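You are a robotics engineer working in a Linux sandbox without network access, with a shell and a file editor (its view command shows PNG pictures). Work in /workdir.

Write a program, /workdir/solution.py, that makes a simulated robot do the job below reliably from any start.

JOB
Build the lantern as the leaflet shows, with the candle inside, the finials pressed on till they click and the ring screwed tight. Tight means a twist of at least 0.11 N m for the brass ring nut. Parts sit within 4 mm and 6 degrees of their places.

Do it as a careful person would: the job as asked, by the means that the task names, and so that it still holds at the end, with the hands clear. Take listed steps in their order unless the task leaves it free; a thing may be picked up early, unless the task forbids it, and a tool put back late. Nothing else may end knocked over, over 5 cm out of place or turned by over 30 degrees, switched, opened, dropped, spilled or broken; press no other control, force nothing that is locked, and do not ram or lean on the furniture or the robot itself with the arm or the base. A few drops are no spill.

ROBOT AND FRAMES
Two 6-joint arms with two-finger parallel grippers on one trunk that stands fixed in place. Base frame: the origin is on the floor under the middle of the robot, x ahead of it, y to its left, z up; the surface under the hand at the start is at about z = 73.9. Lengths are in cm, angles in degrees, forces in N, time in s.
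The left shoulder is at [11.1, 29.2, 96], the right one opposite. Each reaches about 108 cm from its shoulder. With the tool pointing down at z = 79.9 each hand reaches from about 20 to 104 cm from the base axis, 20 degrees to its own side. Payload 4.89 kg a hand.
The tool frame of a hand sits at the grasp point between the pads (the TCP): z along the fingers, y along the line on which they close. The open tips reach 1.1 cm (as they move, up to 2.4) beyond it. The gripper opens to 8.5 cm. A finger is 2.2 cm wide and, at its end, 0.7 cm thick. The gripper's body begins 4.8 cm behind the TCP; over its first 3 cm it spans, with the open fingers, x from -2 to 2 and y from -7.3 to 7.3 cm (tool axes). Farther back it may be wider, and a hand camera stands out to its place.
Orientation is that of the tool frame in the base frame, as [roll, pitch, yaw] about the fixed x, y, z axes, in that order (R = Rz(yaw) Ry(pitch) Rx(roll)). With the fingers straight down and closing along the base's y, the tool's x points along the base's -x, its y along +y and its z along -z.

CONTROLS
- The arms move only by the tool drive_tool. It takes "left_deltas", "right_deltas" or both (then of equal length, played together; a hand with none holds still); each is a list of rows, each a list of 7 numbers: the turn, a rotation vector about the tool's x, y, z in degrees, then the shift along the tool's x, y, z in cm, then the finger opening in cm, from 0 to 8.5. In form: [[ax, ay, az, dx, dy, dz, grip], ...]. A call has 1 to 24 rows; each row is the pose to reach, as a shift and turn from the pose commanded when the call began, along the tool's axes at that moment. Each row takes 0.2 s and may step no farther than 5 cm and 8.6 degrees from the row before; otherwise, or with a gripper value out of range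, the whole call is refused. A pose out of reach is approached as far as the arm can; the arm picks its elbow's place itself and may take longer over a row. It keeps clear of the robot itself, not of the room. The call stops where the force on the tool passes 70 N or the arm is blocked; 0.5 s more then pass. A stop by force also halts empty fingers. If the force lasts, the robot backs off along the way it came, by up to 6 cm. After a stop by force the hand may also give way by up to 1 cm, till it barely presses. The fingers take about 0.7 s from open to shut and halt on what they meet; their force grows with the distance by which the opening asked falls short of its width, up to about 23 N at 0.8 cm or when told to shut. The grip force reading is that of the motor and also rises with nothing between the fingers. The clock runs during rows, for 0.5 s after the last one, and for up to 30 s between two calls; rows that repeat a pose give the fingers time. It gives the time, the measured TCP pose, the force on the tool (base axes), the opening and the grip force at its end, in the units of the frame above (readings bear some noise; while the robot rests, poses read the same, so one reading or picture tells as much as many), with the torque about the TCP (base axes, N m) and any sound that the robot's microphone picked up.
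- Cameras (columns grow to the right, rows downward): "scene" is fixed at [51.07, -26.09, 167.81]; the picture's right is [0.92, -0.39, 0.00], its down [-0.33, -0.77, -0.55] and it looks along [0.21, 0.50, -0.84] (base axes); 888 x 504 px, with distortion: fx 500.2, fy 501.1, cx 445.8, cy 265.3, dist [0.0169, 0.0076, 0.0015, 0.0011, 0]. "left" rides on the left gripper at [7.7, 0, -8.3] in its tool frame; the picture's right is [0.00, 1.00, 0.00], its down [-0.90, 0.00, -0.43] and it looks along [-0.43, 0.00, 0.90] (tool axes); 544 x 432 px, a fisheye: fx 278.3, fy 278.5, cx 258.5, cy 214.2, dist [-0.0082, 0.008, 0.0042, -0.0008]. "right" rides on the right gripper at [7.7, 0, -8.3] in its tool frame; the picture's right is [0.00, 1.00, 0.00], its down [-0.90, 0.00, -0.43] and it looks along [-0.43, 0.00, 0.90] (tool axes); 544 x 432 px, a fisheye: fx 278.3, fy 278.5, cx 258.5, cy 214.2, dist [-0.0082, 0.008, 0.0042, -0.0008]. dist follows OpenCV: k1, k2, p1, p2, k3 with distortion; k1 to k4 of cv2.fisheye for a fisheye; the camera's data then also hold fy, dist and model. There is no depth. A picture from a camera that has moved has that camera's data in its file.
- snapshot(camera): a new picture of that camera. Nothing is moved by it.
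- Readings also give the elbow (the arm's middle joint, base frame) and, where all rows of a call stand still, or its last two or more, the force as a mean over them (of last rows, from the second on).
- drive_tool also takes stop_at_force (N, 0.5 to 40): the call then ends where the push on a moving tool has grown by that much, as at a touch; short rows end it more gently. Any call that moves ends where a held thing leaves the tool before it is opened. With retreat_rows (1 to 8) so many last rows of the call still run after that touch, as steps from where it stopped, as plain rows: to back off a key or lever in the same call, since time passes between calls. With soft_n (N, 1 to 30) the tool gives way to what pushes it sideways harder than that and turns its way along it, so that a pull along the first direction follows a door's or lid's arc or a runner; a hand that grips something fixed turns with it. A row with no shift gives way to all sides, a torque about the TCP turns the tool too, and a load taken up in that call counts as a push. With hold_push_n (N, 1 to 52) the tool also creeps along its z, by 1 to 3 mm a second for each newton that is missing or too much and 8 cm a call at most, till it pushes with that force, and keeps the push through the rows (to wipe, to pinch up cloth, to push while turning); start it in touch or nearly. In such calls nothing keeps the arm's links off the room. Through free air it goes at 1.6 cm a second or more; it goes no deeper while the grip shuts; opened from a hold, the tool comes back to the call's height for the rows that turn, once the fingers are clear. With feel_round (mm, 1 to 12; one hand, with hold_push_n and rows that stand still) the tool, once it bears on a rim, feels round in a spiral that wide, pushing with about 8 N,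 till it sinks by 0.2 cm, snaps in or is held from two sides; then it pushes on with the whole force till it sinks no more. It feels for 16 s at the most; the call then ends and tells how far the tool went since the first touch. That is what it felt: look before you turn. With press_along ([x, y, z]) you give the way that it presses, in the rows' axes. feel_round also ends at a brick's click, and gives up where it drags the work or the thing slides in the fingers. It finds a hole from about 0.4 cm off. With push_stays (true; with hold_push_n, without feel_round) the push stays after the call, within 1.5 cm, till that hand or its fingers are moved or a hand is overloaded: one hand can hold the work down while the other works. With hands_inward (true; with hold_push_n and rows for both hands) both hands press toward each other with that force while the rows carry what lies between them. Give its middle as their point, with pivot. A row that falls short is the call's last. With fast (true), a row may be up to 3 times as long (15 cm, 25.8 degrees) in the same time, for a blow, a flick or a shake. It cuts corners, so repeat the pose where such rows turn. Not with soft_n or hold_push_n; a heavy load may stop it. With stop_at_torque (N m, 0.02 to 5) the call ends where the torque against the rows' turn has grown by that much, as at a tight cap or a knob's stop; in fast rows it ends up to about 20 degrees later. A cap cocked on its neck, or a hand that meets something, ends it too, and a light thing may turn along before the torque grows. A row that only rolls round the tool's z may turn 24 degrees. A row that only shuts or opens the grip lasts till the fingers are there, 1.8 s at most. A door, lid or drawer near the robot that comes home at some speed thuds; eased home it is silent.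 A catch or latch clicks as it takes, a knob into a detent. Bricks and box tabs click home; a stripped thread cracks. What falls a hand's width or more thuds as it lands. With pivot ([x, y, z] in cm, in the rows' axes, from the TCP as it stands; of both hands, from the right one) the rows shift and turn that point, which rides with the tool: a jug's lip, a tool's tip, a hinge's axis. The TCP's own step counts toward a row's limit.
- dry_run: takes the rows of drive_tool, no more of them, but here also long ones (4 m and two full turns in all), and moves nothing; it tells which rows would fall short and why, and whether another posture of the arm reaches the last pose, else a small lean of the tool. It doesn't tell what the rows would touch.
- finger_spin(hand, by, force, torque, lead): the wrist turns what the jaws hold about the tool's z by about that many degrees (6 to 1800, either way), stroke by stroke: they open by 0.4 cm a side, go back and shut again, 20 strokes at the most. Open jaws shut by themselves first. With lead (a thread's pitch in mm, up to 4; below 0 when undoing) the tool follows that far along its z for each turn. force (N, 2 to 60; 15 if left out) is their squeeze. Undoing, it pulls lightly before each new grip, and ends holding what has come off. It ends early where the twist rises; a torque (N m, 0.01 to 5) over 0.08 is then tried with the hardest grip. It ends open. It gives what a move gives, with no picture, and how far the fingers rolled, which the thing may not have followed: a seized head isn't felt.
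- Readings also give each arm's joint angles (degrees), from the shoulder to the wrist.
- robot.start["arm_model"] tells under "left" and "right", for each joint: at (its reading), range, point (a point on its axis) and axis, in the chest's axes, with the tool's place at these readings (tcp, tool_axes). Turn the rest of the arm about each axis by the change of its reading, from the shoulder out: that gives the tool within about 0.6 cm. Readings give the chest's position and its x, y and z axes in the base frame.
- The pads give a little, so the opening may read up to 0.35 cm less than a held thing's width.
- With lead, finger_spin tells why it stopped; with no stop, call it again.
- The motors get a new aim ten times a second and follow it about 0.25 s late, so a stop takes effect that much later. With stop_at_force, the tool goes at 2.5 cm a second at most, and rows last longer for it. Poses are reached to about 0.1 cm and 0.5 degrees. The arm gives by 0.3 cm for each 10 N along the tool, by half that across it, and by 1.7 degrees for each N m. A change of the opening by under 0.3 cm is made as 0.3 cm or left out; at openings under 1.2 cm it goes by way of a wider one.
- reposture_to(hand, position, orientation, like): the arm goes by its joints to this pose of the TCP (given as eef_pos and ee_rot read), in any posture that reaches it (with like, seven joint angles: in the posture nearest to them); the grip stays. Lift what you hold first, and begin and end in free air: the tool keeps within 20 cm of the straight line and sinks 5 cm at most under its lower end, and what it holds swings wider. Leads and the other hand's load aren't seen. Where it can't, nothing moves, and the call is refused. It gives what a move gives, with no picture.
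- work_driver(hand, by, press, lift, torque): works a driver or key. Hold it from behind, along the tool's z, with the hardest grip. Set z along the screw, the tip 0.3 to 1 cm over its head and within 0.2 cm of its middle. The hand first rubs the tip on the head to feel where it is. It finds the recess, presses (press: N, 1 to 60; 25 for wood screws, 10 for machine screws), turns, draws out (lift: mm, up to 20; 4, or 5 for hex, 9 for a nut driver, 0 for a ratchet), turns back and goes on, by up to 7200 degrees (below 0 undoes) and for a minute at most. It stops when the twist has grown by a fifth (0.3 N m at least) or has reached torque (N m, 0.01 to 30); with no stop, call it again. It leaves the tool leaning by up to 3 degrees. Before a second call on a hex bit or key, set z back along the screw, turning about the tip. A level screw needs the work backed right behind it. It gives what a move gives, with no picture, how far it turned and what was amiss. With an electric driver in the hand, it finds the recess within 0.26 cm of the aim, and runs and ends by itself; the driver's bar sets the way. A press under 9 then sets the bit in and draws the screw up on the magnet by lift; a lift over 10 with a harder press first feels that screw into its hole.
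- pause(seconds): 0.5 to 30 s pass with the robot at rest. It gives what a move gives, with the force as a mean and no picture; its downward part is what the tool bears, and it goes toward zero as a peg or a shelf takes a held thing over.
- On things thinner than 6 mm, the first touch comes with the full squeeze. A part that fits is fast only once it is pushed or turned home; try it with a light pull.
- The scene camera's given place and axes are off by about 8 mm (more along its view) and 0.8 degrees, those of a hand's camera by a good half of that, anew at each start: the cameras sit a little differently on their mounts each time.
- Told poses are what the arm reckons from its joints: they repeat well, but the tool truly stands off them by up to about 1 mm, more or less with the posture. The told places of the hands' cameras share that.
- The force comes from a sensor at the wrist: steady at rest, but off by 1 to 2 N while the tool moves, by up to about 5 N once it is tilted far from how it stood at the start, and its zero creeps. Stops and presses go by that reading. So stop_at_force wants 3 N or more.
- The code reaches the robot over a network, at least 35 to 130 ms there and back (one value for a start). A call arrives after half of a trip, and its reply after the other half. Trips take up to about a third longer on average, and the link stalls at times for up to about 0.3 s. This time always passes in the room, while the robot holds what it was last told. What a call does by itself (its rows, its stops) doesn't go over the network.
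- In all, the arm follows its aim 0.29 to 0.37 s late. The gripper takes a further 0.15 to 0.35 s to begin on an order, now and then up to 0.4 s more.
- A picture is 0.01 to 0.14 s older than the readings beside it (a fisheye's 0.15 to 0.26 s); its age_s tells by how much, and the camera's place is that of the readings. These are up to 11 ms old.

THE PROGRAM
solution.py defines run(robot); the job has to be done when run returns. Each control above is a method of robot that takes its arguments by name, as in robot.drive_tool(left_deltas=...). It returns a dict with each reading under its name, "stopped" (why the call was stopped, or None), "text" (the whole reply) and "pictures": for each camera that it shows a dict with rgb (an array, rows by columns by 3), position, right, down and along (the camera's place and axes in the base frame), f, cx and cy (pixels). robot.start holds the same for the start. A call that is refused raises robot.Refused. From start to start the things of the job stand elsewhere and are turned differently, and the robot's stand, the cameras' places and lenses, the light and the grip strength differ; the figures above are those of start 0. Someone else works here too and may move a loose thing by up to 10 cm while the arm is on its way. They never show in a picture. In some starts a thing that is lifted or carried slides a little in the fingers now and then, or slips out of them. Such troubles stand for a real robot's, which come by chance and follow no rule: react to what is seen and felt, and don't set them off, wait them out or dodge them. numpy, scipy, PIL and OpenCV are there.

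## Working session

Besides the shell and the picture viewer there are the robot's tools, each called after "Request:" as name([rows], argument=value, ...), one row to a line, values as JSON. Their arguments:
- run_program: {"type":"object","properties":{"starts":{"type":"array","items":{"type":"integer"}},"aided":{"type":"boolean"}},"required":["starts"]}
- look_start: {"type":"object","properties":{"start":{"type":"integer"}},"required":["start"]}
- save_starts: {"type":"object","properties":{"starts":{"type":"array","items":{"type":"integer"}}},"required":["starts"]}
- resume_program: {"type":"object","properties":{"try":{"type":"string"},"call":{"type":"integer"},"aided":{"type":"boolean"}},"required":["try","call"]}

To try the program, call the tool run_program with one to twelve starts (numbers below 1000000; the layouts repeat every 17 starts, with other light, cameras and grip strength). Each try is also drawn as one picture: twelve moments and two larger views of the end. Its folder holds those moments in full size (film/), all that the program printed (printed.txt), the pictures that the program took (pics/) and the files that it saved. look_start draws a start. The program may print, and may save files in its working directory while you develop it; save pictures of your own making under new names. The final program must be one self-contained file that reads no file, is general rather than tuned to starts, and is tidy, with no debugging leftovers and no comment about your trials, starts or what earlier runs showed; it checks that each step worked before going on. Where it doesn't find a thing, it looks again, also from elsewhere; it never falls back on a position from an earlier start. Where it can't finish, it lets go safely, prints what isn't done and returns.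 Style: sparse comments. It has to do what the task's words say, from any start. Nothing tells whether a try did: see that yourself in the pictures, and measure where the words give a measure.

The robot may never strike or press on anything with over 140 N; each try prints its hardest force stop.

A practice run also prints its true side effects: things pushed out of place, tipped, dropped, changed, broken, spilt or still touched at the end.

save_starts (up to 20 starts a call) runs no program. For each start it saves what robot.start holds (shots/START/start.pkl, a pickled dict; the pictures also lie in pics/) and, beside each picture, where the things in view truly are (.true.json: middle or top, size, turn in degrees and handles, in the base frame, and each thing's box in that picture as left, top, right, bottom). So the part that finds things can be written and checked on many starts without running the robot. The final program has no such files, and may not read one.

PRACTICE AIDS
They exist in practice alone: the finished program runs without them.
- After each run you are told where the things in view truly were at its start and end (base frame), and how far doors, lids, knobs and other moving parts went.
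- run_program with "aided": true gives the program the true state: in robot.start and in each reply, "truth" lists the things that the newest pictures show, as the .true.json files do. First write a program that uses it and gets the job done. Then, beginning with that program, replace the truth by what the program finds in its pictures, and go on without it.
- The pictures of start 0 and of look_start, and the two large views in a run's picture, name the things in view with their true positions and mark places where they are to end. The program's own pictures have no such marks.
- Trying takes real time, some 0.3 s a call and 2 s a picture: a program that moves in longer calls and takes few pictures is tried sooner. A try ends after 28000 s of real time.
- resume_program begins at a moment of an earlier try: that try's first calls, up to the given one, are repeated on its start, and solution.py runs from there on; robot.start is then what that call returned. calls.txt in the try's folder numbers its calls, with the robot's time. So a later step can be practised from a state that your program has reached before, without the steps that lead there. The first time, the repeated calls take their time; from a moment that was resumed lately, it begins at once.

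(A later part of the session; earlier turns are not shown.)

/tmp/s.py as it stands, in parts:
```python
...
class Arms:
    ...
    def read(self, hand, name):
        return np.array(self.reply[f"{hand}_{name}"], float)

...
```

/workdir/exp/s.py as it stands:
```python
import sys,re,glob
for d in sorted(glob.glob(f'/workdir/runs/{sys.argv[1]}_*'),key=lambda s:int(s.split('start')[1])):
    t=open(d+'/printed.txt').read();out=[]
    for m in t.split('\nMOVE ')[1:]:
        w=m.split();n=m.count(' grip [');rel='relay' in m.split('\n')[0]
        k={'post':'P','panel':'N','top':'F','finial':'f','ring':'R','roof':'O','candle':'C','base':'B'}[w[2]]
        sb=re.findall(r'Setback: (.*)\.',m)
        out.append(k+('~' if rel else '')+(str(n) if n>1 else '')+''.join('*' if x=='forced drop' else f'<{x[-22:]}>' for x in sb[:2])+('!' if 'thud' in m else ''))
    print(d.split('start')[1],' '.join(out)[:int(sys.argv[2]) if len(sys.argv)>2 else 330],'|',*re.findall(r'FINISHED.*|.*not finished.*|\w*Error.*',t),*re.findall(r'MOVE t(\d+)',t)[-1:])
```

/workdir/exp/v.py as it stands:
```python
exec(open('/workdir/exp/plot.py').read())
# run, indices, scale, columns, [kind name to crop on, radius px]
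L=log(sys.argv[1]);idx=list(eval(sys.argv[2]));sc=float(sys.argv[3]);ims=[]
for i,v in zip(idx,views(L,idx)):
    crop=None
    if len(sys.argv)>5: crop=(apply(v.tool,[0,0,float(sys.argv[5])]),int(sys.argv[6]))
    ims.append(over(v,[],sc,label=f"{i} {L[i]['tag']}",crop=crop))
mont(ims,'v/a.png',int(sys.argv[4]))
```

```bash
cd /workdir && cat > exp/lint.py <<'E'
import glob,dis,builtins,types,re,ast
src=''.join(open(f).read() for f in sorted(glob.glob('/workdir/src/*.py')));G={};code=compile(src,'s','exec');exec(code,G)
def walk(c):
    yield c
    for k in c.co_consts:
        if isinstance(k,types.CodeType): yield from walk(k)
for c in walk(code):
    for i in dis.get_instructions(c):
        if i.opname=='LOAD_GLOBAL' and i.argval not in G and not hasattr(builtins,i.argval): print('UNDEFINED',i.argval,c.co_name)
tree=ast.parse(src)
for n in ast.walk(tree):
    if isinstance(n,(ast.FunctionDef,ast.ClassDef)) and not n.name.startswith('__') and n.name!='run' and len(re.findall(r'\b'+n.name+r'\b',src))<2: print('UNUSED',n.name)
    if isinstance(n,ast.FunctionDef):
        st={x.id for x in ast.walk(n) if isinstance(x,ast.Name) and isinstance(x.ctx,ast.Store)}|{a.arg for a in n.args.args};ld={x.id for x in ast.walk(n) if isinstance(x,ast.Name) and isinstance(x.ctx,ast.Load)}
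        if st-ld-{'_','self'}: print('UNUSED LOCAL',n.name,st-ld-{'_','self'})
for g in G:
    if not g.startswith('__') and g!='run' and len(re.findall(r'\b'+g+r'\b',src))<2: print('UNUSED GLOBAL',g)
print(src.count('\n'),'lines;',sum(len(l)>120 for l in src.split('\n')),'over 120; max',max(map(len,src.split('\n'))))
E
python exp/lint.py
```

```text
UNUSED LOCAL blind_spots {'count'}
1997 lines; 47 over 120; max 133
```

Request:
run_program(starts=[18,19,20,21,22,23,24,25], aided=true)

```text
start 18: the program ran to its end; ended at 1381 s after 669 calls; force stops 0; side effects: none; picture: runs/036_start18/film.png
truly, at the start (base frame, cm): lantern base middle [77.6, -45.3, 74.6], turned -127.0 degrees; grooved post middle [99.1, -17.7, 81.1], turned -127.0 degrees; lantern panel middle [68.7, -53.7, 79.5], turned -36.0 degrees; grooved post middle [95.8, -22.2, 81.1], turned 53.0 degrees; lantern panel middle [66.0, -57.5, 79.5], turned -36.0 degrees; grooved post middle [92.4, -26.7, 81.1], turned -37.0 degrees; lantern panel middle [63.3, -61.2, 79.5], turned -36.0 degrees; grooved post middle [89.0, -31.1, 81.1], turned 143.0 degrees; lantern panel middle [60.6, -64.9, 79.5], turned -36.0 degrees; battery candle middle [99.3, -2.0, 76.2], turned 102.0 degrees; top frame middle [50.1, -49.0, 73.9], turned -53.0 degrees; lantern roof middle [42.9, -69.8, 76.4], turned 164.0 degrees; pointed finial middle [66.8, -39.5, 74.2], turned -133.0 degrees; pointed finial middle [88.5, -15.5, 74.2], turned 135.0 degrees; pointed finial middle [82.0, -27.1, 74.2], turned 96.0 degrees; pointed finial middle [92.3, -37.5, 74.2], turned -128.0 degrees
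truly, at the end (base frame, cm): lantern base middle [77.2, -45.5, 74.6], turned -126.0 degrees; grooved post middle [71.0, -46.5, 81.7], turned -36.0 degrees; lantern panel middle [73.6, -42.9, 81.3], turned 54.0 degrees; grooved post middle [76.2, -39.3, 81.7], turned -126.0 degrees; grooved post middle [78.2, -51.7, 81.7], turned 53.0 degrees; lantern panel middle [74.6, -49.0, 81.3], turned -36.0 degrees; grooved post middle [83.4, -44.5, 81.7], turned 144.0 degrees; lantern panel middle [79.9, -41.9, 81.3], turned -36.0 degrees; battery candle middle [77.2, -45.4, 77.2], turned -151.0 degrees; top frame middle [77.2, -45.5, 87.5], turned -126.0 degrees; lantern roof middle [77.2, -45.5, 90.2], turned 56.0 degrees; pointed finial middle [71.0, -46.5, 89.4], turned -166.0 degrees; pointed finial middle [83.4, -44.5, 89.4], turned 139.0 degrees; pointed finial middle [78.2, -51.7, 89.4], turned -105.0 degrees; pointed finial middle [76.2, -39.3, 89.4], turned -165.0 degrees; brass ring nut middle [77.2, -45.5, 94.5], turned 96.0 degrees

start 19: the program ran to its end; ended at 1087 s after 493 calls; force stops 0; side effects: none; picture: runs/036_start19/film.png
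truly, at the start (base frame, cm): lantern base middle [79.9, -3.0, 74.7], turned 14.0 degrees; grooved post middle [82.4, 32.5, 81.2], turned -72.0 degrees; lantern panel middle [86.5, -29.4, 79.6], turned -26.0 degrees; grooved post middle [84.2, 27.2, 81.2], turned 108.0 degrees; lantern panel middle [84.5, -33.5, 79.6], turned -26.0 degrees; grooved post middle [85.9, 21.8, 81.2], turned 18.0 degrees; lantern panel middle [82.5, -37.7, 79.6], turned -26.0 degrees; grooved post middle [87.7, 16.5, 81.2], turned -162.0 degrees; lantern panel middle [80.5, -41.8, 79.6], turned -26.0 degrees; battery candle middle [59.0, -18.4, 76.4], turned 170.0 degrees; top frame middle [68.5, -25.0, 74.0], turned 168.0 degrees; lantern roof middle [61.6, -39.8, 76.6], turned 104.0 degrees; pointed finial middle [72.3, 11.5, 74.4], turned -97.0 degrees; pointed finial middle [60.6, -2.1, 74.4], turned 112.0 degrees; pointed finial middle [100.1, 34.9, 74.4], turned 148.0 degrees; pointed finial middle [90.8, 8.0, 74.4], turned -3.0 degrees
truly, at the end (base frame, cm): lantern base middle [79.9, -3.0, 74.7], turned 14.0 degrees; grooved post middle [85.2, -6.2, 81.8], turned 104.0 degrees; lantern panel middle [84.1, -1.9, 81.4], turned 103.0 degrees; grooved post middle [74.6, 0.2, 81.8], turned -76.0 degrees; lantern panel middle [80.9, -7.3, 81.4], turned 14.0 degrees; grooved post middle [76.7, -8.4, 81.8], turned 16.0 degrees; lantern panel middle [89.0, -29.8, 75.7], turned 26.0 degrees; grooved post middle [83.1, 2.3, 81.8], turned -166.0 degrees; lantern panel middle [78.8, 1.3, 81.4], turned 14.0 degrees; battery candle middle [79.9, -3.0, 77.4], turned -33.0 degrees; top frame middle [68.5, -25.0, 74.0], turned 168.0 degrees; lantern roof middle [61.6, -39.8, 76.6],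 turned 104.0 degrees; pointed finial middle [72.3, 11.5, 74.4], turned -97.0 degrees; pointed finial middle [60.6, -2.1, 74.4], turned 112.0 degrees; pointed finial middle [100.1, 34.9, 74.4], turned 148.0 degrees; pointed finial middle [90.8, 8.0, 74.4], turned -3.0 degrees

start 20: the program ran to its end; ended at 1748 s after 827 calls; force stops 0; side effects: none; picture: runs/036_start20/film.png
truly, at the start (base frame, cm): lantern base middle [88.0, 6.3, 74.8], turned 83.0 degrees; grooved post middle [89.2, 48.1, 81.3], turned -97.0 degrees; lantern panel middle [92.1, -12.5, 79.7], turned -3.0 degrees; grooved post middle [88.5, 42.6, 81.3], turned 83.0 degrees; lantern panel middle [91.9, -17.1, 79.7], turned -3.0 degrees; grooved post middle [87.9, 37.0, 81.3], turned -7.0 degrees; lantern panel middle [91.7, -21.7, 79.7], turned -3.0 degrees; grooved post middle [87.2, 31.5, 81.3], turned 173.0 degrees; lantern panel middle [91.5, -26.3, 79.7], turned -3.0 degrees; battery candle middle [74.0, 19.6, 76.5], turned 51.0 degrees; top frame middle [74.8, -14.6, 74.1], turned -158.0 degrees; lantern roof middle [75.6, -36.0, 76.7], turned -92.0 degrees; pointed finial middle [78.9, 35.7, 74.5], turned -48.0 degrees; pointed finial middle [74.3, 39.0, 74.5], turned -111.0 degrees; pointed finial middle [97.4, 49.7, 74.5], turned 89.0 degrees; pointed finial middle [84.8, 23.0, 74.5], turned 137.0 degrees
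truly, at the end (base frame, cm): lantern base middle [70.5, 13.1, 74.8], turned 90.0 degrees; grooved post middle [66.1, 8.7, 81.9], turned 0.0 degrees; lantern panel middle [66.1, 13.2, 81.5], turned -90.0 degrees; grooved post middle [66.0, 17.6, 82.0], turned -90.0 degrees; lantern panel middle [70.5, 8.7, 81.5], turned -180.0 degrees; grooved post middle [74.9, 8.8, 82.0], turned 90.0 degrees; lantern panel middle [70.4, 17.6, 81.5], turned 0.0 degrees; grooved post middle [74.9, 17.6, 81.9], turned 180.0 degrees; lantern panel middle [74.9, 13.2, 81.5], turned 90.0 degrees; battery candle middle [70.4, 13.2, 77.5], turned 170.0 degrees; top frame middle [70.4, 13.1, 87.8], turned 89.0 degrees; lantern roof middle [70.5, 13.2, 90.5], turned 91.0 degrees; pointed finial middle [74.9, 8.8, 89.6], turned 50.0 degrees; pointed finial middle [74.9, 17.6, 89.6], turned 68.0 degrees; pointed finial middle [66.0, 17.6, 89.6], turned 68.0 degrees; pointed finial middle [66.1, 8.7, 89.6], turned -173.0 degrees

start 21: the program ran to its end; ended at 1017 s after 422 calls; force stops 0; side effects: none; picture: runs/036_start21/film.png
truly, at the start (base frame, cm): lantern base middle [80.1, 9.6, 74.9], turned -135.0 degrees; grooved post middle [90.0, 41.6, 81.4], turned -101.0 degrees; lantern panel middle [86.1, -12.6, 79.8], turned -1.0 degrees; grooved post middle [89.0, 36.1, 81.4], turned 79.0 degrees; lantern panel middle [86.1, -17.2, 79.8], turned -1.0 degrees; grooved post middle [87.9, 30.6, 81.4], turned -11.0 degrees; lantern panel middle [86.0, -21.8, 79.8], turned -1.0 degrees; grooved post middle [86.9, 25.1, 81.4], turned 169.0 degrees; lantern panel middle [86.0, -26.4, 79.8], turned -1.0 degrees; battery candle middle [98.8, 33.7, 76.5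], turned 133.0 degrees; top frame middle [71.3, -8.8, 74.2], turned 176.0 degrees; lantern roof middle [69.1, -28.4, 76.7], turned 71.0 degrees; pointed finial middle [74.0, 50.4, 74.5], turned 119.0 degrees; pointed finial middle [67.2, 54.3, 74.5], turned -82.0 degrees; pointed finial middle [77.4, 39.4, 74.5], turned 39.0 degrees; pointed finial middle [72.2, 26.8, 74.5], turned 137.0 degrees
truly, at the end (base frame, cm): lantern base middle [69.4, 7.6, 74.9], turned 176.0 degrees; grooved post middle [90.0, 41.6, 81.4], turned -101.0 degrees; lantern panel middle [86.1, -12.6, 79.8], turned -1.0 degrees; grooved post middle [89.0, 36.1, 81.4], turned 79.0 degrees; lantern panel middle [86.1, -17.2, 79.8], turned -1.0 degrees; grooved post middle [87.9, 30.6, 81.4], turned -11.0 degrees; lantern panel middle [86.0, -21.8, 79.8], turned -1.0 degrees; grooved post middle [86.9, 25.1, 81.4], turned 169.0 degrees; lantern panel middle [86.0, -26.4, 79.8], turned -1.0 degrees; battery candle middle [110.6, 27.8, 75.6], turned 62.0 degrees; top frame middle [71.3, -8.8, 74.2], turned 176.0 degrees; lantern roof middle [69.1, -28.4, 76.7], turned 71.0 degrees; pointed finial middle [74.0, 50.4, 74.5], turned 119.0 degrees; pointed finial middle [67.2, 54.3, 74.5], turned -82.0 degrees; pointed finial middle [77.4, 39.4, 74.5], turned 39.0 degrees; pointed finial middle [72.2, 26.8, 74.5], turned 137.0 degrees

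start 22: the program ran to its end; ended at 1466 s after 668 calls; force stops 0; side effects: none; picture: runs/036_start22/film.png
truly, at the start (base frame, cm): lantern base middle [90.3, 11.9, 75.5], turned -91.0 degrees; grooved post middle [94.6, 47.5, 82.0], turned -107.0 degrees; lantern panel middle [93.4, -11.4, 80.4], turned 6.0 degrees; grooved post middle [93.0, 42.2, 82.0], turned 73.0 degrees; lantern panel middle [93.8, -16.0, 80.4], turned 6.0 degrees; grooved post middle [91.4, 36.8, 82.0], turned -17.0 degrees; lantern panel middle [94.3, -20.5, 80.4], turned 6.0 degrees; grooved post middle [89.8, 31.4, 82.0], turned 163.0 degrees; lantern panel middle [94.7, -25.1, 80.4], turned 6.0 degrees; battery candle middle [86.3, 0.0, 77.1], turned 166.0 degrees; top frame middle [72.5, 2.2, 74.8], turned 21.0 degrees; lantern roof middle [80.6, -21.6, 77.3], turned 13.0 degrees; pointed finial middle [72.2, 14.9, 75.1], turned 148.0 degrees; pointed finial middle [75.3, 44.1, 75.1], turned 22.0 degrees; pointed finial middle [83.6, 40.7, 75.1], turned 25.0 degrees; pointed finial middle [81.5, 22.6, 75.1], turned 137.0 degrees
truly, at the end (base frame, cm): lantern base middle [75.2, -16.1, 75.5], turned -90.0 degrees; grooved post middle [79.6, -11.6, 82.6], turned -178.0 degrees; lantern panel middle [75.2, -11.7, 82.2], turned 0.0 degrees; grooved post middle [70.8, -11.6, 82.6], turned -92.0 degrees; lantern panel middle [70.7, -16.1, 82.2], turned 90.0 degrees; grooved post middle [70.8, -20.5, 82.6], turned 0.0 degrees; lantern panel middle [75.2, -20.5, 82.2], turned 0.0 degrees; grooved post middle [79.6, -20.5, 82.6], turned 90.0 degrees; lantern panel middle [79.6, -16.1, 82.2], turned -91.0 degrees; battery candle middle [75.2,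 -16.0, 78.1], turned 91.0 degrees; top frame middle [75.2, -16.0, 88.4], turned 90.0 degrees; lantern roof middle [75.2, -16.0, 91.1], turned -180.0 degrees; pointed finial middle [79.6, -20.5, 90.3], turned -131.0 degrees; pointed finial middle [70.8, -20.5, 90.3], turned 92.0 degrees; pointed finial middle [70.8, -11.6, 90.3], turned 99.0 degrees; pointed finial middle [79.6, -11.6, 90.3], turned 109.0 degrees

start 23: the program ran to its end; ended at 1439 s after 661 calls; force stops 0; side effects: la panel2 on the floor; picture: runs/036_start23/film.png
truly, at the start (base frame, cm): lantern base middle [82.4, 22.1, 76.1], turned -85.0 degrees; grooved post middle [83.3, 52.3, 82.6], turned -74.0 degrees; lantern panel middle [90.9, -6.3, 81.0], turned 9.0 degrees; grooved post middle [84.9, 46.9, 82.6], turned 106.0 degrees; lantern panel middle [91.6, -10.8, 81.0], turned 9.0 degrees; grooved post middle [86.4, 41.5, 82.6], turned 16.0 degrees; lantern panel middle [92.2, -15.4, 81.0], turned 9.0 degrees; grooved post middle [88.0, 36.2, 82.6], turned -164.0 degrees; lantern panel middle [92.9, -19.9, 81.0], turned 9.0 degrees; battery candle middle [72.4, 37.8, 77.7], turned 177.0 degrees; top frame middle [83.6, 3.7, 75.4], turned 10.0 degrees; lantern roof middle [91.9, -29.8, 78.0], turned -58.0 degrees; pointed finial middle [90.7, 61.4, 75.8], turned -119.0 degrees; pointed finial middle [64.7, 55.7, 75.8], turned -170.0 degrees; pointed finial middle [72.6, 31.9, 75.8], turned -169.0 degrees; pointed finial middle [74.2, 4.4, 75.8], turned -16.0 degrees
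truly, at the end (base frame, cm): lantern base middle [77.9, -6.7, 76.1], turned 99.0 degrees; grooved post middle [72.8, -3.0, 83.2], turned -81.0 degrees; lantern panel middle [78.4, -11.1, 82.8], turned 7.0 degrees; grooved post middle [74.1, -11.8, 83.2], turned 9.0 degrees; lantern panel middle [82.3, -6.2, 82.8], turned 98.0 degrees; grooved post middle [82.9, -10.5, 83.2], turned 99.0 degrees; lantern panel middle [3.4, -29.6, 4.7], turned 5.0 degrees; grooved post middle [81.6, -1.7, 83.2], turned -167.0 degrees; lantern panel middle [77.1, -2.4, 82.8], turned 8.0 degrees; battery candle middle [78.0, -6.7, 78.7], turned 176.0 degrees; top frame middle [79.2, -26.8, 75.4], turned 9.0 degrees; lantern roof middle [91.9, -29.8, 78.0], turned -58.0 degrees; pointed finial middle [90.7, 61.4, 75.8], turned -119.0 degrees; pointed finial middle [64.7, 55.7, 75.8], turned -170.0 degrees; pointed finial middle [72.6, 31.9, 75.8], turned -169.0 degrees; pointed finial middle [76.3, 10.2, 75.8], turned -107.0 degrees

start 24: the program ran to its end; ended at 1429 s after 663 calls; force stops 0; side effects: none; picture: runs/036_start24/film.png
truly, at the start (base frame, cm): lantern base middle [87.7, 10.1, 75.8], turned -82.0 degrees; grooved post middle [90.5, 42.7, 82.3], turned -91.0 degrees; lantern panel middle [87.2, -14.3, 80.7], turned -15.0 degrees; grooved post middle [90.4, 37.1, 82.3], turned 89.0 degrees; lantern panel middle [86.0, -18.7, 80.7], turned -15.0 degrees; grooved post middle [90.3, 31.5, 82.3], turned -1.0 degrees; lantern panel middle [84.8, -23.2, 80.7], turned -15.0 degrees; grooved post middle [90.1, 25.9, 82.3], turned 179.0 degrees; lantern panel middle [83.7, -27.6, 80.7], turned -15.0 degrees; battery candle middle [74.0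, 18.7, 77.5], turned -162.0 degrees; top frame middle [69.0, -12.9, 75.1], turned -24.0 degrees; lantern roof middle [73.4, -28.9, 77.7], turned 160.0 degrees; pointed finial middle [89.7, 52.0, 75.5], turned 117.0 degrees; pointed finial middle [105.6, 32.6, 75.5], turned -29.0 degrees; pointed finial middle [83.0, 32.1, 75.5], turned 130.0 degrees; pointed finial middle [67.3, 8.2, 75.5], turned 77.0 degrees
truly, at the end (base frame, cm): lantern base middle [77.1, 0.3, 75.8], turned 66.0 degrees; grooved post middle [71.3, -1.9, 83.0], turned -25.0 degrees; lantern panel middle [78.9, 4.3, 82.5], turned 156.0 degrees; grooved post middle [74.9, 6.1, 82.9], turned -114.0 degrees; lantern panel middle [81.2, -1.5, 82.5], turned -115.0 degrees; grooved post middle [79.3, -5.6, 83.0], turned 65.0 degrees; lantern panel middle [75.3, -3.8, 82.5], turned 156.0 degrees; grooved post middle [82.9, 2.4, 82.9], turned 156.0 degrees; lantern panel middle [73.0, 2.1, 82.5], turned -114.0 degrees; battery candle middle [77.1, 0.2, 78.5], turned 24.0 degrees; top frame middle [77.1, 0.3, 88.8], turned -114.0 degrees; lantern roof middle [77.1, 0.3, 91.5], turned -21.0 degrees; pointed finial middle [74.9, 6.1, 90.6], turned -121.0 degrees; pointed finial middle [79.3, -5.6, 90.6], turned 148.0 degrees; pointed finial middle [71.3, -1.9, 90.6], turned 86.0 degrees; pointed finial middle [82.9, 2.4, 90.6], turned -155.0 degrees

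start 25: the program ran to its end; ended at 1370 s after 619 calls; force stops 0; side effects: none; picture: runs/036_start25/film.png
truly, at the start (base frame, cm): lantern base middle [76.7, 6.0, 74.9], turned -67.0 degrees; grooved post middle [90.9, 38.8, 81.4], turned -96.0 degrees; lantern panel middle [87.5, -17.3, 79.8], turned -11.0 degrees; grooved post middle [90.3, 33.3, 81.4], turned 84.0 degrees; lantern panel middle [86.6, -21.8, 79.8], turned -11.0 degrees; grooved post middle [89.7, 27.7, 81.4], turned -6.0 degrees; lantern panel middle [85.7, -26.3, 79.8], turned -11.0 degrees; grooved post middle [89.2, 22.1, 81.4], turned 174.0 degrees; lantern panel middle [84.9, -30.8, 79.8], turned -11.0 degrees; battery candle middle [63.7, 21.6, 76.6], turned 60.0 degrees; top frame middle [73.6, -12.9, 74.2], turned 88.0 degrees; lantern roof middle [72.6, -34.7, 76.8], turned 69.0 degrees; pointed finial middle [64.1, 30.2, 74.6], turned 162.0 degrees; pointed finial middle [76.1, 29.3, 74.6], turned 16.0 degrees; pointed finial middle [76.7, 38.2, 74.6], turned 45.0 degrees; pointed finial middle [91.1, 6.2, 74.6], turned -62.0 degrees
truly, at the end (base frame, cm): lantern base middle [71.1, 4.7, 74.9], turned -93.0 degrees; grooved post middle [66.5, 0.5, 82.0], turned 0.0 degrees; lantern panel middle [71.4, 9.2, 81.6], turned 177.0 degrees; grooved post middle [75.3, 0.1, 82.1], turned 85.0 degrees; lantern panel middle [71.0, 0.4, 81.6], turned 177.0 degrees; lantern panel middle [66.7, 5.0, 81.6], turned -94.0 degrees; grooved post middle [67.0, 9.4, 82.0], turned -93.0 degrees; lantern panel middle [75.6, 4.6, 81.6], turned -93.0 degrees; battery candle middle [71.2, 4.7, 77.6], turned -16.0 degrees; top frame middle [71.3, 4.7, 87.8],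 turned 87.0 degrees; lantern roof middle [71.3, 4.8, 90.6], turned -92.0 degrees; pointed finial middle [75.8, 8.9, 89.7], turned 179.0 degrees; pointed finial middle [75.3, 0.1, 89.7], turned -175.0 degrees; pointed finial middle [67.0, 9.4, 89.7], turned -159.0 degrees; pointed finial middle [66.5, 0.5, 89.7], turned -176.0 degrees; brass ring nut middle [71.3, 4.8, 94.9], turned 137.0 degrees
```

```bash
cd /workdir; python exp/s.py 036 260; for s in 19 21 23; do echo == $s; grep -A14 "FORCED \(panel\|candle\)" runs/036_start$s/printed.txt | cut -c1-130|head -24; done
```

```text
18 C* C P P P* P4 P2 N* N3 N N N3<e brought to its place> F* F* F f f f~ f f f~<al is not where it was> f O* O* O R~ R | FINISHED [] 1378.2 1162
19 C P P P P N N* N N<ngers missed the panel> N~2 N<ngers missed the panel>! N<e brought to its place><e brought to its place> | FINISHED ['1 x panel to place'] 1075.1 616
20 C~ B~* B~ C<le is not where it was> C P* P P P P N N N N* N~ N~14<e panel does not go in> N~4 N2<se is not where it was> N2 F* F* F f f f f~ f* f O* O~ O* O R~ R* R~ R | FINISHED [] 1744.9 1521
21 B~ C*<e brought to its place> | FINISHED ['1 x candle to place'] 993.5 129
22 O~ B~ C P P P P N N N* N~ N~ N<el is not where it was> N N9 F* F* F f f f f~ f O* O* O~ O R~<et there: out of reach><et there: out of reach> R | FINISHED [] 1460.6 1230
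23 F~ B~<se is not where it was> B~* B~ C P P P* P P N N N* N<e brought to its place><e brought to its place> N< way for the right arm><e brought to its place> | FINISHED ['1 x panel to place'] 1427.6 1166
24 B~ C P P P P N N N* N~4 N N F* F f<ped out of the fingers> f~ f f f~ f f~ f f~ f O* O* O R~<e way for the left arm> R~ R~ R<ped out of the fingers> R~ R | FINISHED [] 1423.8 1213
25 B~ C* C P* P P P P N N* N N N F* F f< way for the right arm> f f f~ f f~ f O* O* O R~<ped out of the fingers> R~ R | FINISHED [] 1366.9 1140
== 19
  FORCED panel [ 84. -31.  99.] c 131
Setback: forced drop.
  fallen panel [ 84.4 -38.5  81.8] [-0.15 -0.22  0.96] 0.21 44
  fallen panel [ 84.5 -38.6  81.9] [ 0.17  0.31 -0.94] 0.21 44
  fallen panel [ 84.5 -38.5  82.2] [-0.17 -0.28  0.95] 0.12 57
  fallen panel [73.3 -3.8 97.1] [ 0.44 -0.85  0.3 ] -1.08 57
  fallen panel [ 84.6 -38.4  82.8] [ 0.19  0.34 -0.92] 0.28 62
SEARCHED 425.6 62 missing ['panel']

MOVE t425.6 c193 panel right cost 3.5 lean 0/0 [ 85. -34.  80.]->[81. -7. 76.] 
  #62  place [ 0.04  0.02 -0.01] 0.2 [0.9]
  #63  grip [-0.03  0.03 -0.09][0.2 0.1 0.1] [0.98]
  lantern [-0.01  0.01 -0.04] 0.0 0.91 0.51
   c204 at_forc4 STOP d[ 0.06 -0.05  0.28] z85.63 F[ 0. -0.  1.] M0.01 w0.6 
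  #64  seated True [0.88] [ 0.01  0.01 -0.04] 0.3
== 21
  FORCED candle [99. 34. 92.] c 59
Setback: forced drop.
  ident candle [112.3  27.   75.6] -0.0 0.84
  ident candle [112.3  27.   75.6] -0.0 0.85
SEARCHED 182.3 28 missing []
Setback: no candle is found that can be brought to its place.
  ident top frame [71.4 -8.8 74.2] 1.0 0.79
  ident roof [ 69.1 -28.5  76.8] 1.0 0.94
  ident candle [112.4  26.9  75.6] -0.0 0.79
  ident ring nut [93.6 48.4 74.5] -0.2 0.76
  ident candle [111.   27.7  75.6] 0.0 0.86
  ident top frame [71.5 -8.8 74.2] 1.0 0.87
SEARCHED 261.2 48 missing []
site [69.  8.] 155
site [69.  8.] 155
== 23
  FORCED panel [ 84. -12. 110.] c 247
Setback: forced drop.
  ident top frame [ 79.2 -26.7  75.5] 1.0 0.84
  fallen panel [104.3  39.4  77.1] [ 0.97  0.23 -0.04] 0.52 86
  fallen panel [105.3  43.   80.1] [0.97 0.25 0.08] 0.3 86
SEARCHED 625.5 86 missing []

MOVE t625.5 c286 panel right cost 4.1 lean 8/8 [ 93. -20.  81.]->[77. -2. 77.] 
  #86  place [ 0.01  0.   -0.02] 0.4 [0.93]
  #87  grip [0.02 0.01 0.07][0.1 0.4 0. ] [0.93]
  lantern [-0.05 -0.01 -0.01] 0.0 0.97 0.53
  #88  seated True [0.91] [-0.06 -0.09 -0.11] 0.5
Setback: no panel is found that can be brought to its place.
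  ident top frame [ 79.2 -26.7  75.5] 1.0 0.86
  ident roof [ 91.9 -29.8  78.1] 1.0 0.98
```

```bash
cd /workdir && grep -A60 "^MOVE t45[0-9]" runs/036_start19/printed.txt | grep -v "ident\|^$" | cut -c1-130 | head -44; echo; grep -B5 "out of reach" runs/036_start22/printed.txt | cut -c1-150; grep -B3 "out of reach" runs/035_start24/printed.txt | cut -c1-150;  grep -B3 "no free way" runs/036_start2[45]/printed.txt | cut -c28-170
```

```text
MOVE t455.6 c207 panel right cost 3.5 lean 0/0 [ 81. -42.  80.]->[79.  1. 76.] 
  #65  place [-0.05 -0.1   0.  ] 1.5 [0.43]
   c211 at_forc6 STOP d[0.06 0.04 1.17] z85.09 F[ 0. -0. -1.] M0.03 w2.28 
Setback: the fingers missed the panel.
  fallen panel [ 84.5 -42.4  79.5] [ 0.4  -0.33 -0.86] 0.32 75
  fallen panel [ 81.2 -43.8  81.9] [-0.17  0.42  0.89] 0.43 75
  fallen panel [ 81.8 -40.7  80.9] [-0.2  -0.39  0.9 ] 0.67 80
SEARCHED 521.0 80 missing []
MOVE t521.0 c242 panel right cost 12.4 lean 4/30 [ 82. -41.  81.]->[ 86. -30.  74.] relay
  #80  place [-0.04  0.03 -0.  ] 0.4 [0.76]
  #81  grip [-0.09  0.06  0.12][0.1 0.  0.4] [0.72]
  lantern [-0.02 -0.08 -0.  ] 0.4 0.85 0.0
   c254 at_forc4 STOP d[-0.   -0.06  2.18] z78.78 F[ 1. -0. -1.] M0.06 w7.43 
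  #82  grip [ 0.06 -0.02 -0.07][-0.1 -0.1 -0. ] [0.68]
  lantern [ 0.03  0.02 -0.  ] 0.7 0.88 0.0
   c258 at_forc4 STOP d[-0.01 -0.01  0.25] z76.76 F[ 1. -0. -1.] M0.04 w7.43 
MOVE t566.2 c260 panel right cost 6.5 lean 0/0 [ 86. -30.  80.]->[79.  1. 76.] 
  #83  place [-0.15  0.16  0.06] 1.6 [0.33]
Setback: the fingers missed the panel.
   c270   d[0. 0. 0.] z102.83 F[ 0. -0. -1.] M-0.01 w8.53 thud
  fallen panel [ 89.1 -29.8  75.7] [ 0.43 -0.9   0.  ] 0.83 93
SEARCHED 616.5 93 missing []
MOVE t616.5 c287 panel right cost 9.8 lean 2/0 [ 80. -42.  80.]->[79.  1. 76.] 
  #93  place [ 0.01 -0.   -0.02] 0.8 [0.85]
  #94  grip [-0.06  0.04  0.49][ 0.2 -0.1  0.1] [0.91]
  lantern [-0.03 -0.03  0.  ] 0.2 0.91 0.53
   c298 at_forc4 STOP d[0.02 0.01 0.35] z86.29 F[-0.  0.  1.] M0.02 w0.6 
  #95  seated True [0.89] [ 0.01  0.04 -0.02] 0.2
Setback: no panel is found that can be brought to its place.
  fallen panel [ 89.1 -29.8  75.7] [ 0.44 -0.9  -0.  ] 0.86 109
SEARCHED 714.4 109 missing []
Setback: no panel is found that can be brought to its place.
  fallen panel [ 89.1 -29.9  75.8] [ 0.44 -0.9  -0.  ] 0.85 122
SEARCHED 777.8 122 missing []
Setback: no panel is found that can be brought to its place.
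  fallen panel [ 89.1 -29.9  75.7] [ 0.44 -0.9  -0.  ] 0.86 135
SEARCHED 868.4 140 missing []
Setback: no panel is found that can be brought to its place.

  #125  seated True [0.93] [ 0.04  0.06 -0.15] 1.2

MOVE t1143.9 c535 ring nut left cost 10.8 lean 36/65 [69. 35. 75.]->[75.  6. 76.] relay
  #126  place [-0.06 -0.03  0.  ] 0.7 [0.52]
   c545 at_forc4 STOP d[ 0.01 -0.04  1.66] z76.30 F[ 4. -2. -0.] M0.55 w2.28 
Setback: the left arm did not get there: out of reach.
Setback: the left arm did not get there: out of reach.
  #47  place [ 0.07  0.02 -0.01] 0.3 [0.84]
  #48  grip [ 0.   -0.02 -0.26][-0.1 -0.6 -0.1] [0.93]
  lantern [ 0.12 -0.04  0.01] 0.6 0.88 0.49
Setback: the right arm did not get there: out of reach.
--
  File "solution.py", line 1891, in new
    r=old(s,*a,**k)
  File "solution.py", line 360, in drive
    raise Failed(f"the {hand} arm did not get there: {stopped or 'out of reach'}")
<run_path>.Failed: the right arm did not get there: out of reach
t-
t-MOVE t1033.8 c495 ring nut left cost 12.8 lean 36/65 [82. 38. 75.]->[ 67. -17.  76.] relay
t-  #111  place [ 0.06  0.04 -0.  ] 1.4 [0.53]
t:Setback: no free way for the left arm.

t-
t-MOVE t631.3 c289 finial right cost 9.0 lean 42/72 [64. 30. 75.]->[76.  9. 89.] 
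t-  #77  place [-0.07  0.08 -0.  ] 1.2 [0.69]
t:Setback: no free way for the right arm.
```

```bash
cd /workdir && python exp/v.py 036_start19 "65,80,81,82,83,84,90,92" 0.7 4; grep -i -n "reach" runs/036_start22/calls.txt runs/035_start24/calls.txt runs/031_start16/calls.txt| cut -c1-300 | head; sed -n '543,552p' runs/036_start22/calls.txt; grep -A8 "out of reach" runs/036_start22/printed.txt | cut -c1-150; tail -n 4 runs/035_start24/calls.txt; grep "^MOVE" runs/035_start24/printed.txt | tail -1
```

```text
543 1164.3 s drive_tool
544 1165.2 s drive_tool
545 1168.7 s drive_tool
546 1170.2 s drive_tool
547 1172.7 s drive_tool
548 1173.6 s drive_tool
549 1178.7 s drive_tool
550 1181.2 s drive_tool
551 1181.2 s snapshot
552 1184.8 s drive_tool
Setback: the left arm did not get there: out of reach.
Setback: the left arm did not get there: out of reach.
  ident ring nut [74.9  5.8 76.5] 1.0 0.65
  fallen ring nut [74.9  5.9 76.6] [ 0.01 -0.08  1.  ] 0.46 140
SEARCHED 1230.1 140 missing []

MOVE t1230.1 c577 ring nut right cost 3.5 lean 0/0 [75.  6. 76.]->[ 75. -16.  94.] 
  #140  place [ 0.16 -0.41 -0.  ] 1.3 [0.68]
  #141  grip [0.02 0.01 0.12][-0.   0.1 -0. ] [0.92]
  lantern [-0.03 -0.06 -0.02] 0.4 0.95 0.79
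192 394.8 s drive_tool
193 394.9 s snapshot
194 396.2 s drive_tool
195 397.2 s drive_tool
MOVE t379.8 c185 panel right cost 4.3 lean 0/0 [ 84. -28.  81.]->[79.  4. 77.] 
```

View /workdir/v/a.png

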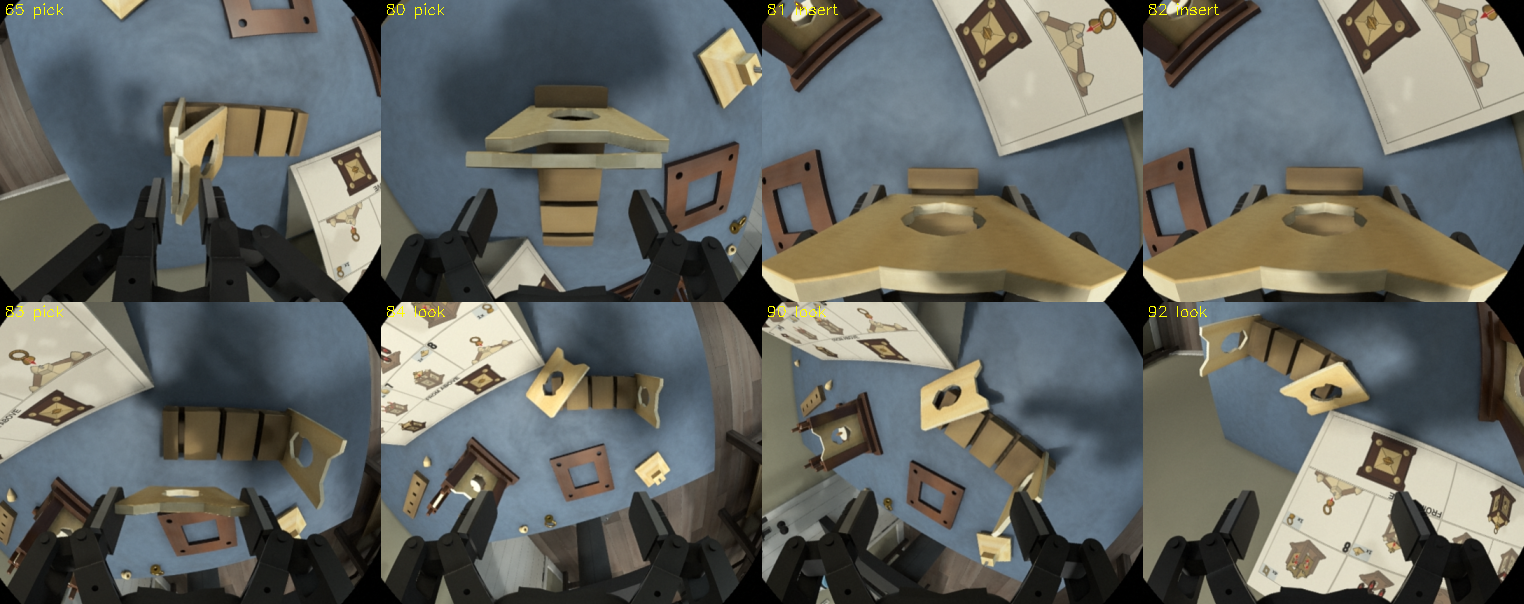

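```bash
cd /workdir && cat > solution.py <<'E'
def run(robot):
    s=robot.start
    print([ (k,str(v)[:400]) for k,v in s.items() if 'reach' in k or 'joint' in k or k=='stopped' or 'eef' in k])
    print([l[:500] for l in s['text'].split('\n') if 'reach' in l])
E
sed -n '184,196p' runs/035_start24/calls.txt | tr '\n' ';'
```

```text
184 379.8 s drive_tool;185 379.8 s snapshot;186 383.9 s drive_tool;187 384.0 s snapshot;188 384.9 s drive_tool;189 387.5 s drive_tool;190 389.0 s drive_tool;191 391.0 s drive_tool;192 394.8 s drive_tool;193 394.9 s snapshot;194 396.2 s drive_tool;195 397.2 s drive_tool;
```

Request:
resume_program(try="036_start22", call=547)

```text
start 22: the program ran to its end; ended at 1173 s after 0 calls; force stops 0; side effects: none; picture: runs/037_start22/film.png
truly, at the start (base frame, cm): lantern base middle [90.3, 11.9, 75.5], turned -91.0 degrees; grooved post middle [94.6, 47.5, 82.0], turned -107.0 degrees; lantern panel middle [93.4, -11.4, 80.4], turned 6.0 degrees; grooved post middle [93.0, 42.2, 82.0], turned 73.0 degrees; lantern panel middle [93.8, -16.0, 80.4], turned 6.0 degrees; grooved post middle [91.4, 36.8, 82.0], turned -17.0 degrees; lantern panel middle [94.3, -20.5, 80.4], turned 6.0 degrees; grooved post middle [89.8, 31.4, 82.0], turned 163.0 degrees; lantern panel middle [94.7, -25.1, 80.4], turned 6.0 degrees; battery candle middle [86.3, 0.0, 77.1], turned 166.0 degrees; top frame middle [72.5, 2.2, 74.8], turned 21.0 degrees; lantern roof middle [80.6, -21.6, 77.3], turned 13.0 degrees; pointed finial middle [72.2, 14.9, 75.1], turned 148.0 degrees; pointed finial middle [75.3, 44.1, 75.1], turned 22.0 degrees; pointed finial middle [83.6, 40.7, 75.1], turned 25.0 degrees; pointed finial middle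 [81.5, 22.6, 75.1], turned 137.0 degrees
truly, at the end (base frame, cm): lantern base middle [75.2, -16.1, 75.5], turned -90.0 degrees; grooved post middle [79.5, -11.6, 82.6], turned -176.0 degrees; lantern panel middle [75.1, -11.8, 82.2], turned 0.0 degrees; grooved post middle [70.8, -11.7, 82.6], turned -94.0 degrees; lantern panel middle [70.7, -16.1, 82.2], turned 91.0 degrees; grooved post middle [70.8, -20.5, 82.6], turned 0.0 degrees; lantern panel middle [75.3, -20.5, 82.2], turned 0.0 degrees; grooved post middle [79.6, -20.5, 82.6], turned 89.0 degrees; lantern panel middle [79.6, -16.1, 82.2], turned -90.0 degrees; battery candle middle [75.2, -16.0, 78.1], turned 91.0 degrees; top frame middle [75.2, -16.0, 88.4], turned 90.0 degrees; lantern roof middle [75.1, -16.1, 91.1], turned -179.0 degrees; pointed finial middle [79.6, -20.5, 90.3], turned -132.0 degrees; pointed finial middle [70.8, -20.5, 90.3], turned 92.0 degrees; pointed finial middle [70.8, -11.7, 90.3], turned 98.0 degrees; pointed finial middle [79.5, -11.6, 90.3], turned 111.0 degrees
[('stopped', 'None'), ('left_eef_pos', '[73.79, 4.57, 82.61]'), ('left_joint angles', '[34.9, 59.2, 0.0, 76.3, 154.5, 153.0, -111.0]'), ('left hand out of reach, approached as far as the arm can', "row 9 (row 9: the arm would meet the robot's body; short by 0.7 cm and 0.0 degrees)"), ('right_eef_pos', '[47.94, -39.33, 106.62]'), ('right_joint angles', '[-14.8, -11.8, 0.0, 111.8, 99.9, 90.2, 0.0]'), ("left joints allow a turn about the tool's z of", '[10.0, -150.0]')]
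["left hand out of reach, approached as far as the arm can: row 9 (row 9: the arm would meet the robot's body; short by 0.7 cm and 0.0 degrees)"]
```

Request:
resume_program(try="035_start24", call=195)

```text
start 24: the program ran to its end; ended at 397 s after 0 calls; force stops 0; side effects: la panel3 is still touched; picture: runs/038_start24/film.png
truly, at the start (base frame, cm): lantern base middle [87.7, 10.1, 75.8], turned -82.0 degrees; grooved post middle [90.5, 42.7, 82.3], turned -91.0 degrees; lantern panel middle [87.2, -14.3, 80.7], turned -15.0 degrees; grooved post middle [90.4, 37.1, 82.3], turned 89.0 degrees; lantern panel middle [86.0, -18.7, 80.7], turned -15.0 degrees; grooved post middle [90.3, 31.5, 82.3], turned -1.0 degrees; lantern panel middle [84.8, -23.2, 80.7], turned -15.0 degrees; grooved post middle [90.1, 25.9, 82.3], turned 179.0 degrees; lantern panel middle [83.7, -27.6, 80.7], turned -15.0 degrees; battery candle middle [74.0, 18.7, 77.5], turned -162.0 degrees; top frame middle [69.0, -12.9, 75.1], turned -24.0 degrees; lantern roof middle [73.4, -28.9, 77.7], turned 160.0 degrees; pointed finial middle [89.7, 52.0, 75.5], turned 117.0 degrees; pointed finial middle [105.6, 32.6, 75.5], turned -29.0 degrees; pointed finial middle [83.0, 32.1, 75.5], turned 130.0 degrees; pointed finial middle [67.3, 8.2, 75.5], turned 77.0 degrees
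truly, at the end (base frame, cm): lantern base middle [77.0, 0.2, 75.8], turned 66.0 degrees; grooved post middle [74.8, 6.1, 82.9], turned -113.0 degrees; lantern panel middle [81.1, -1.5, 82.5], turned -113.0 degrees; grooved post middle [79.3, -5.6, 82.9], turned 66.0 degrees; lantern panel middle [86.0, -18.7, 80.7], turned -15.0 degrees; grooved post middle [71.3, -2.1, 82.9], turned -23.0 degrees; lantern panel middle [84.8, -23.2, 80.7], turned -15.0 degrees; grooved post middle [82.8, 2.4, 82.9], turned 156.0 degrees; lantern panel middle [79.0, 3.9, 94.8], turned -24.0 degrees; battery candle middle [77.0, 0.3, 78.5], turned 85.0 degrees; top frame middle [69.0, -12.9, 75.1], turned -24.0 degrees; lantern roof middle [73.4, -28.9, 77.7], turned 160.0 degrees; pointed finial middle [89.7, 52.0, 75.5], turned 117.0 degrees; pointed finial middle [105.6, 32.6, 75.5], turned -29.0 degrees; pointed finial middle [83.0, 32.1, 75.5], turned 130.0 degrees; pointed finial middle [67.3, 8.2, 75.5], turned 77.0 degrees
[('stopped', 'None'), ('left_eef_pos', '[48.0, 39.33, 106.73]'), ('left_joint angles', '[-14.8, -11.7, 0.0, 111.5, 99.6, 90.2, 0.3]'), ('right_eef_pos', '[79.39, 3.77, 99.65]'), ('right_joint angles', '[22.1, 69.0, 0.0, 1.4, 67.1, 86.6, 46.2]'), ('right hand out of reach, approached as far as the arm can', 'row 1 (row 1: joint 3 at its end (1 is at the shoulder); short by 0.5 cm and 2.0 degrees)'), ("right joints allow a turn about the tool's z of", '[130.0, -220.0]')]
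['right hand out of reach, approached as far as the arm can: row 1 (row 1: joint 3 at its end (1 is at the shoulder); short by 0.5 cm and 2.0 degrees)']
```

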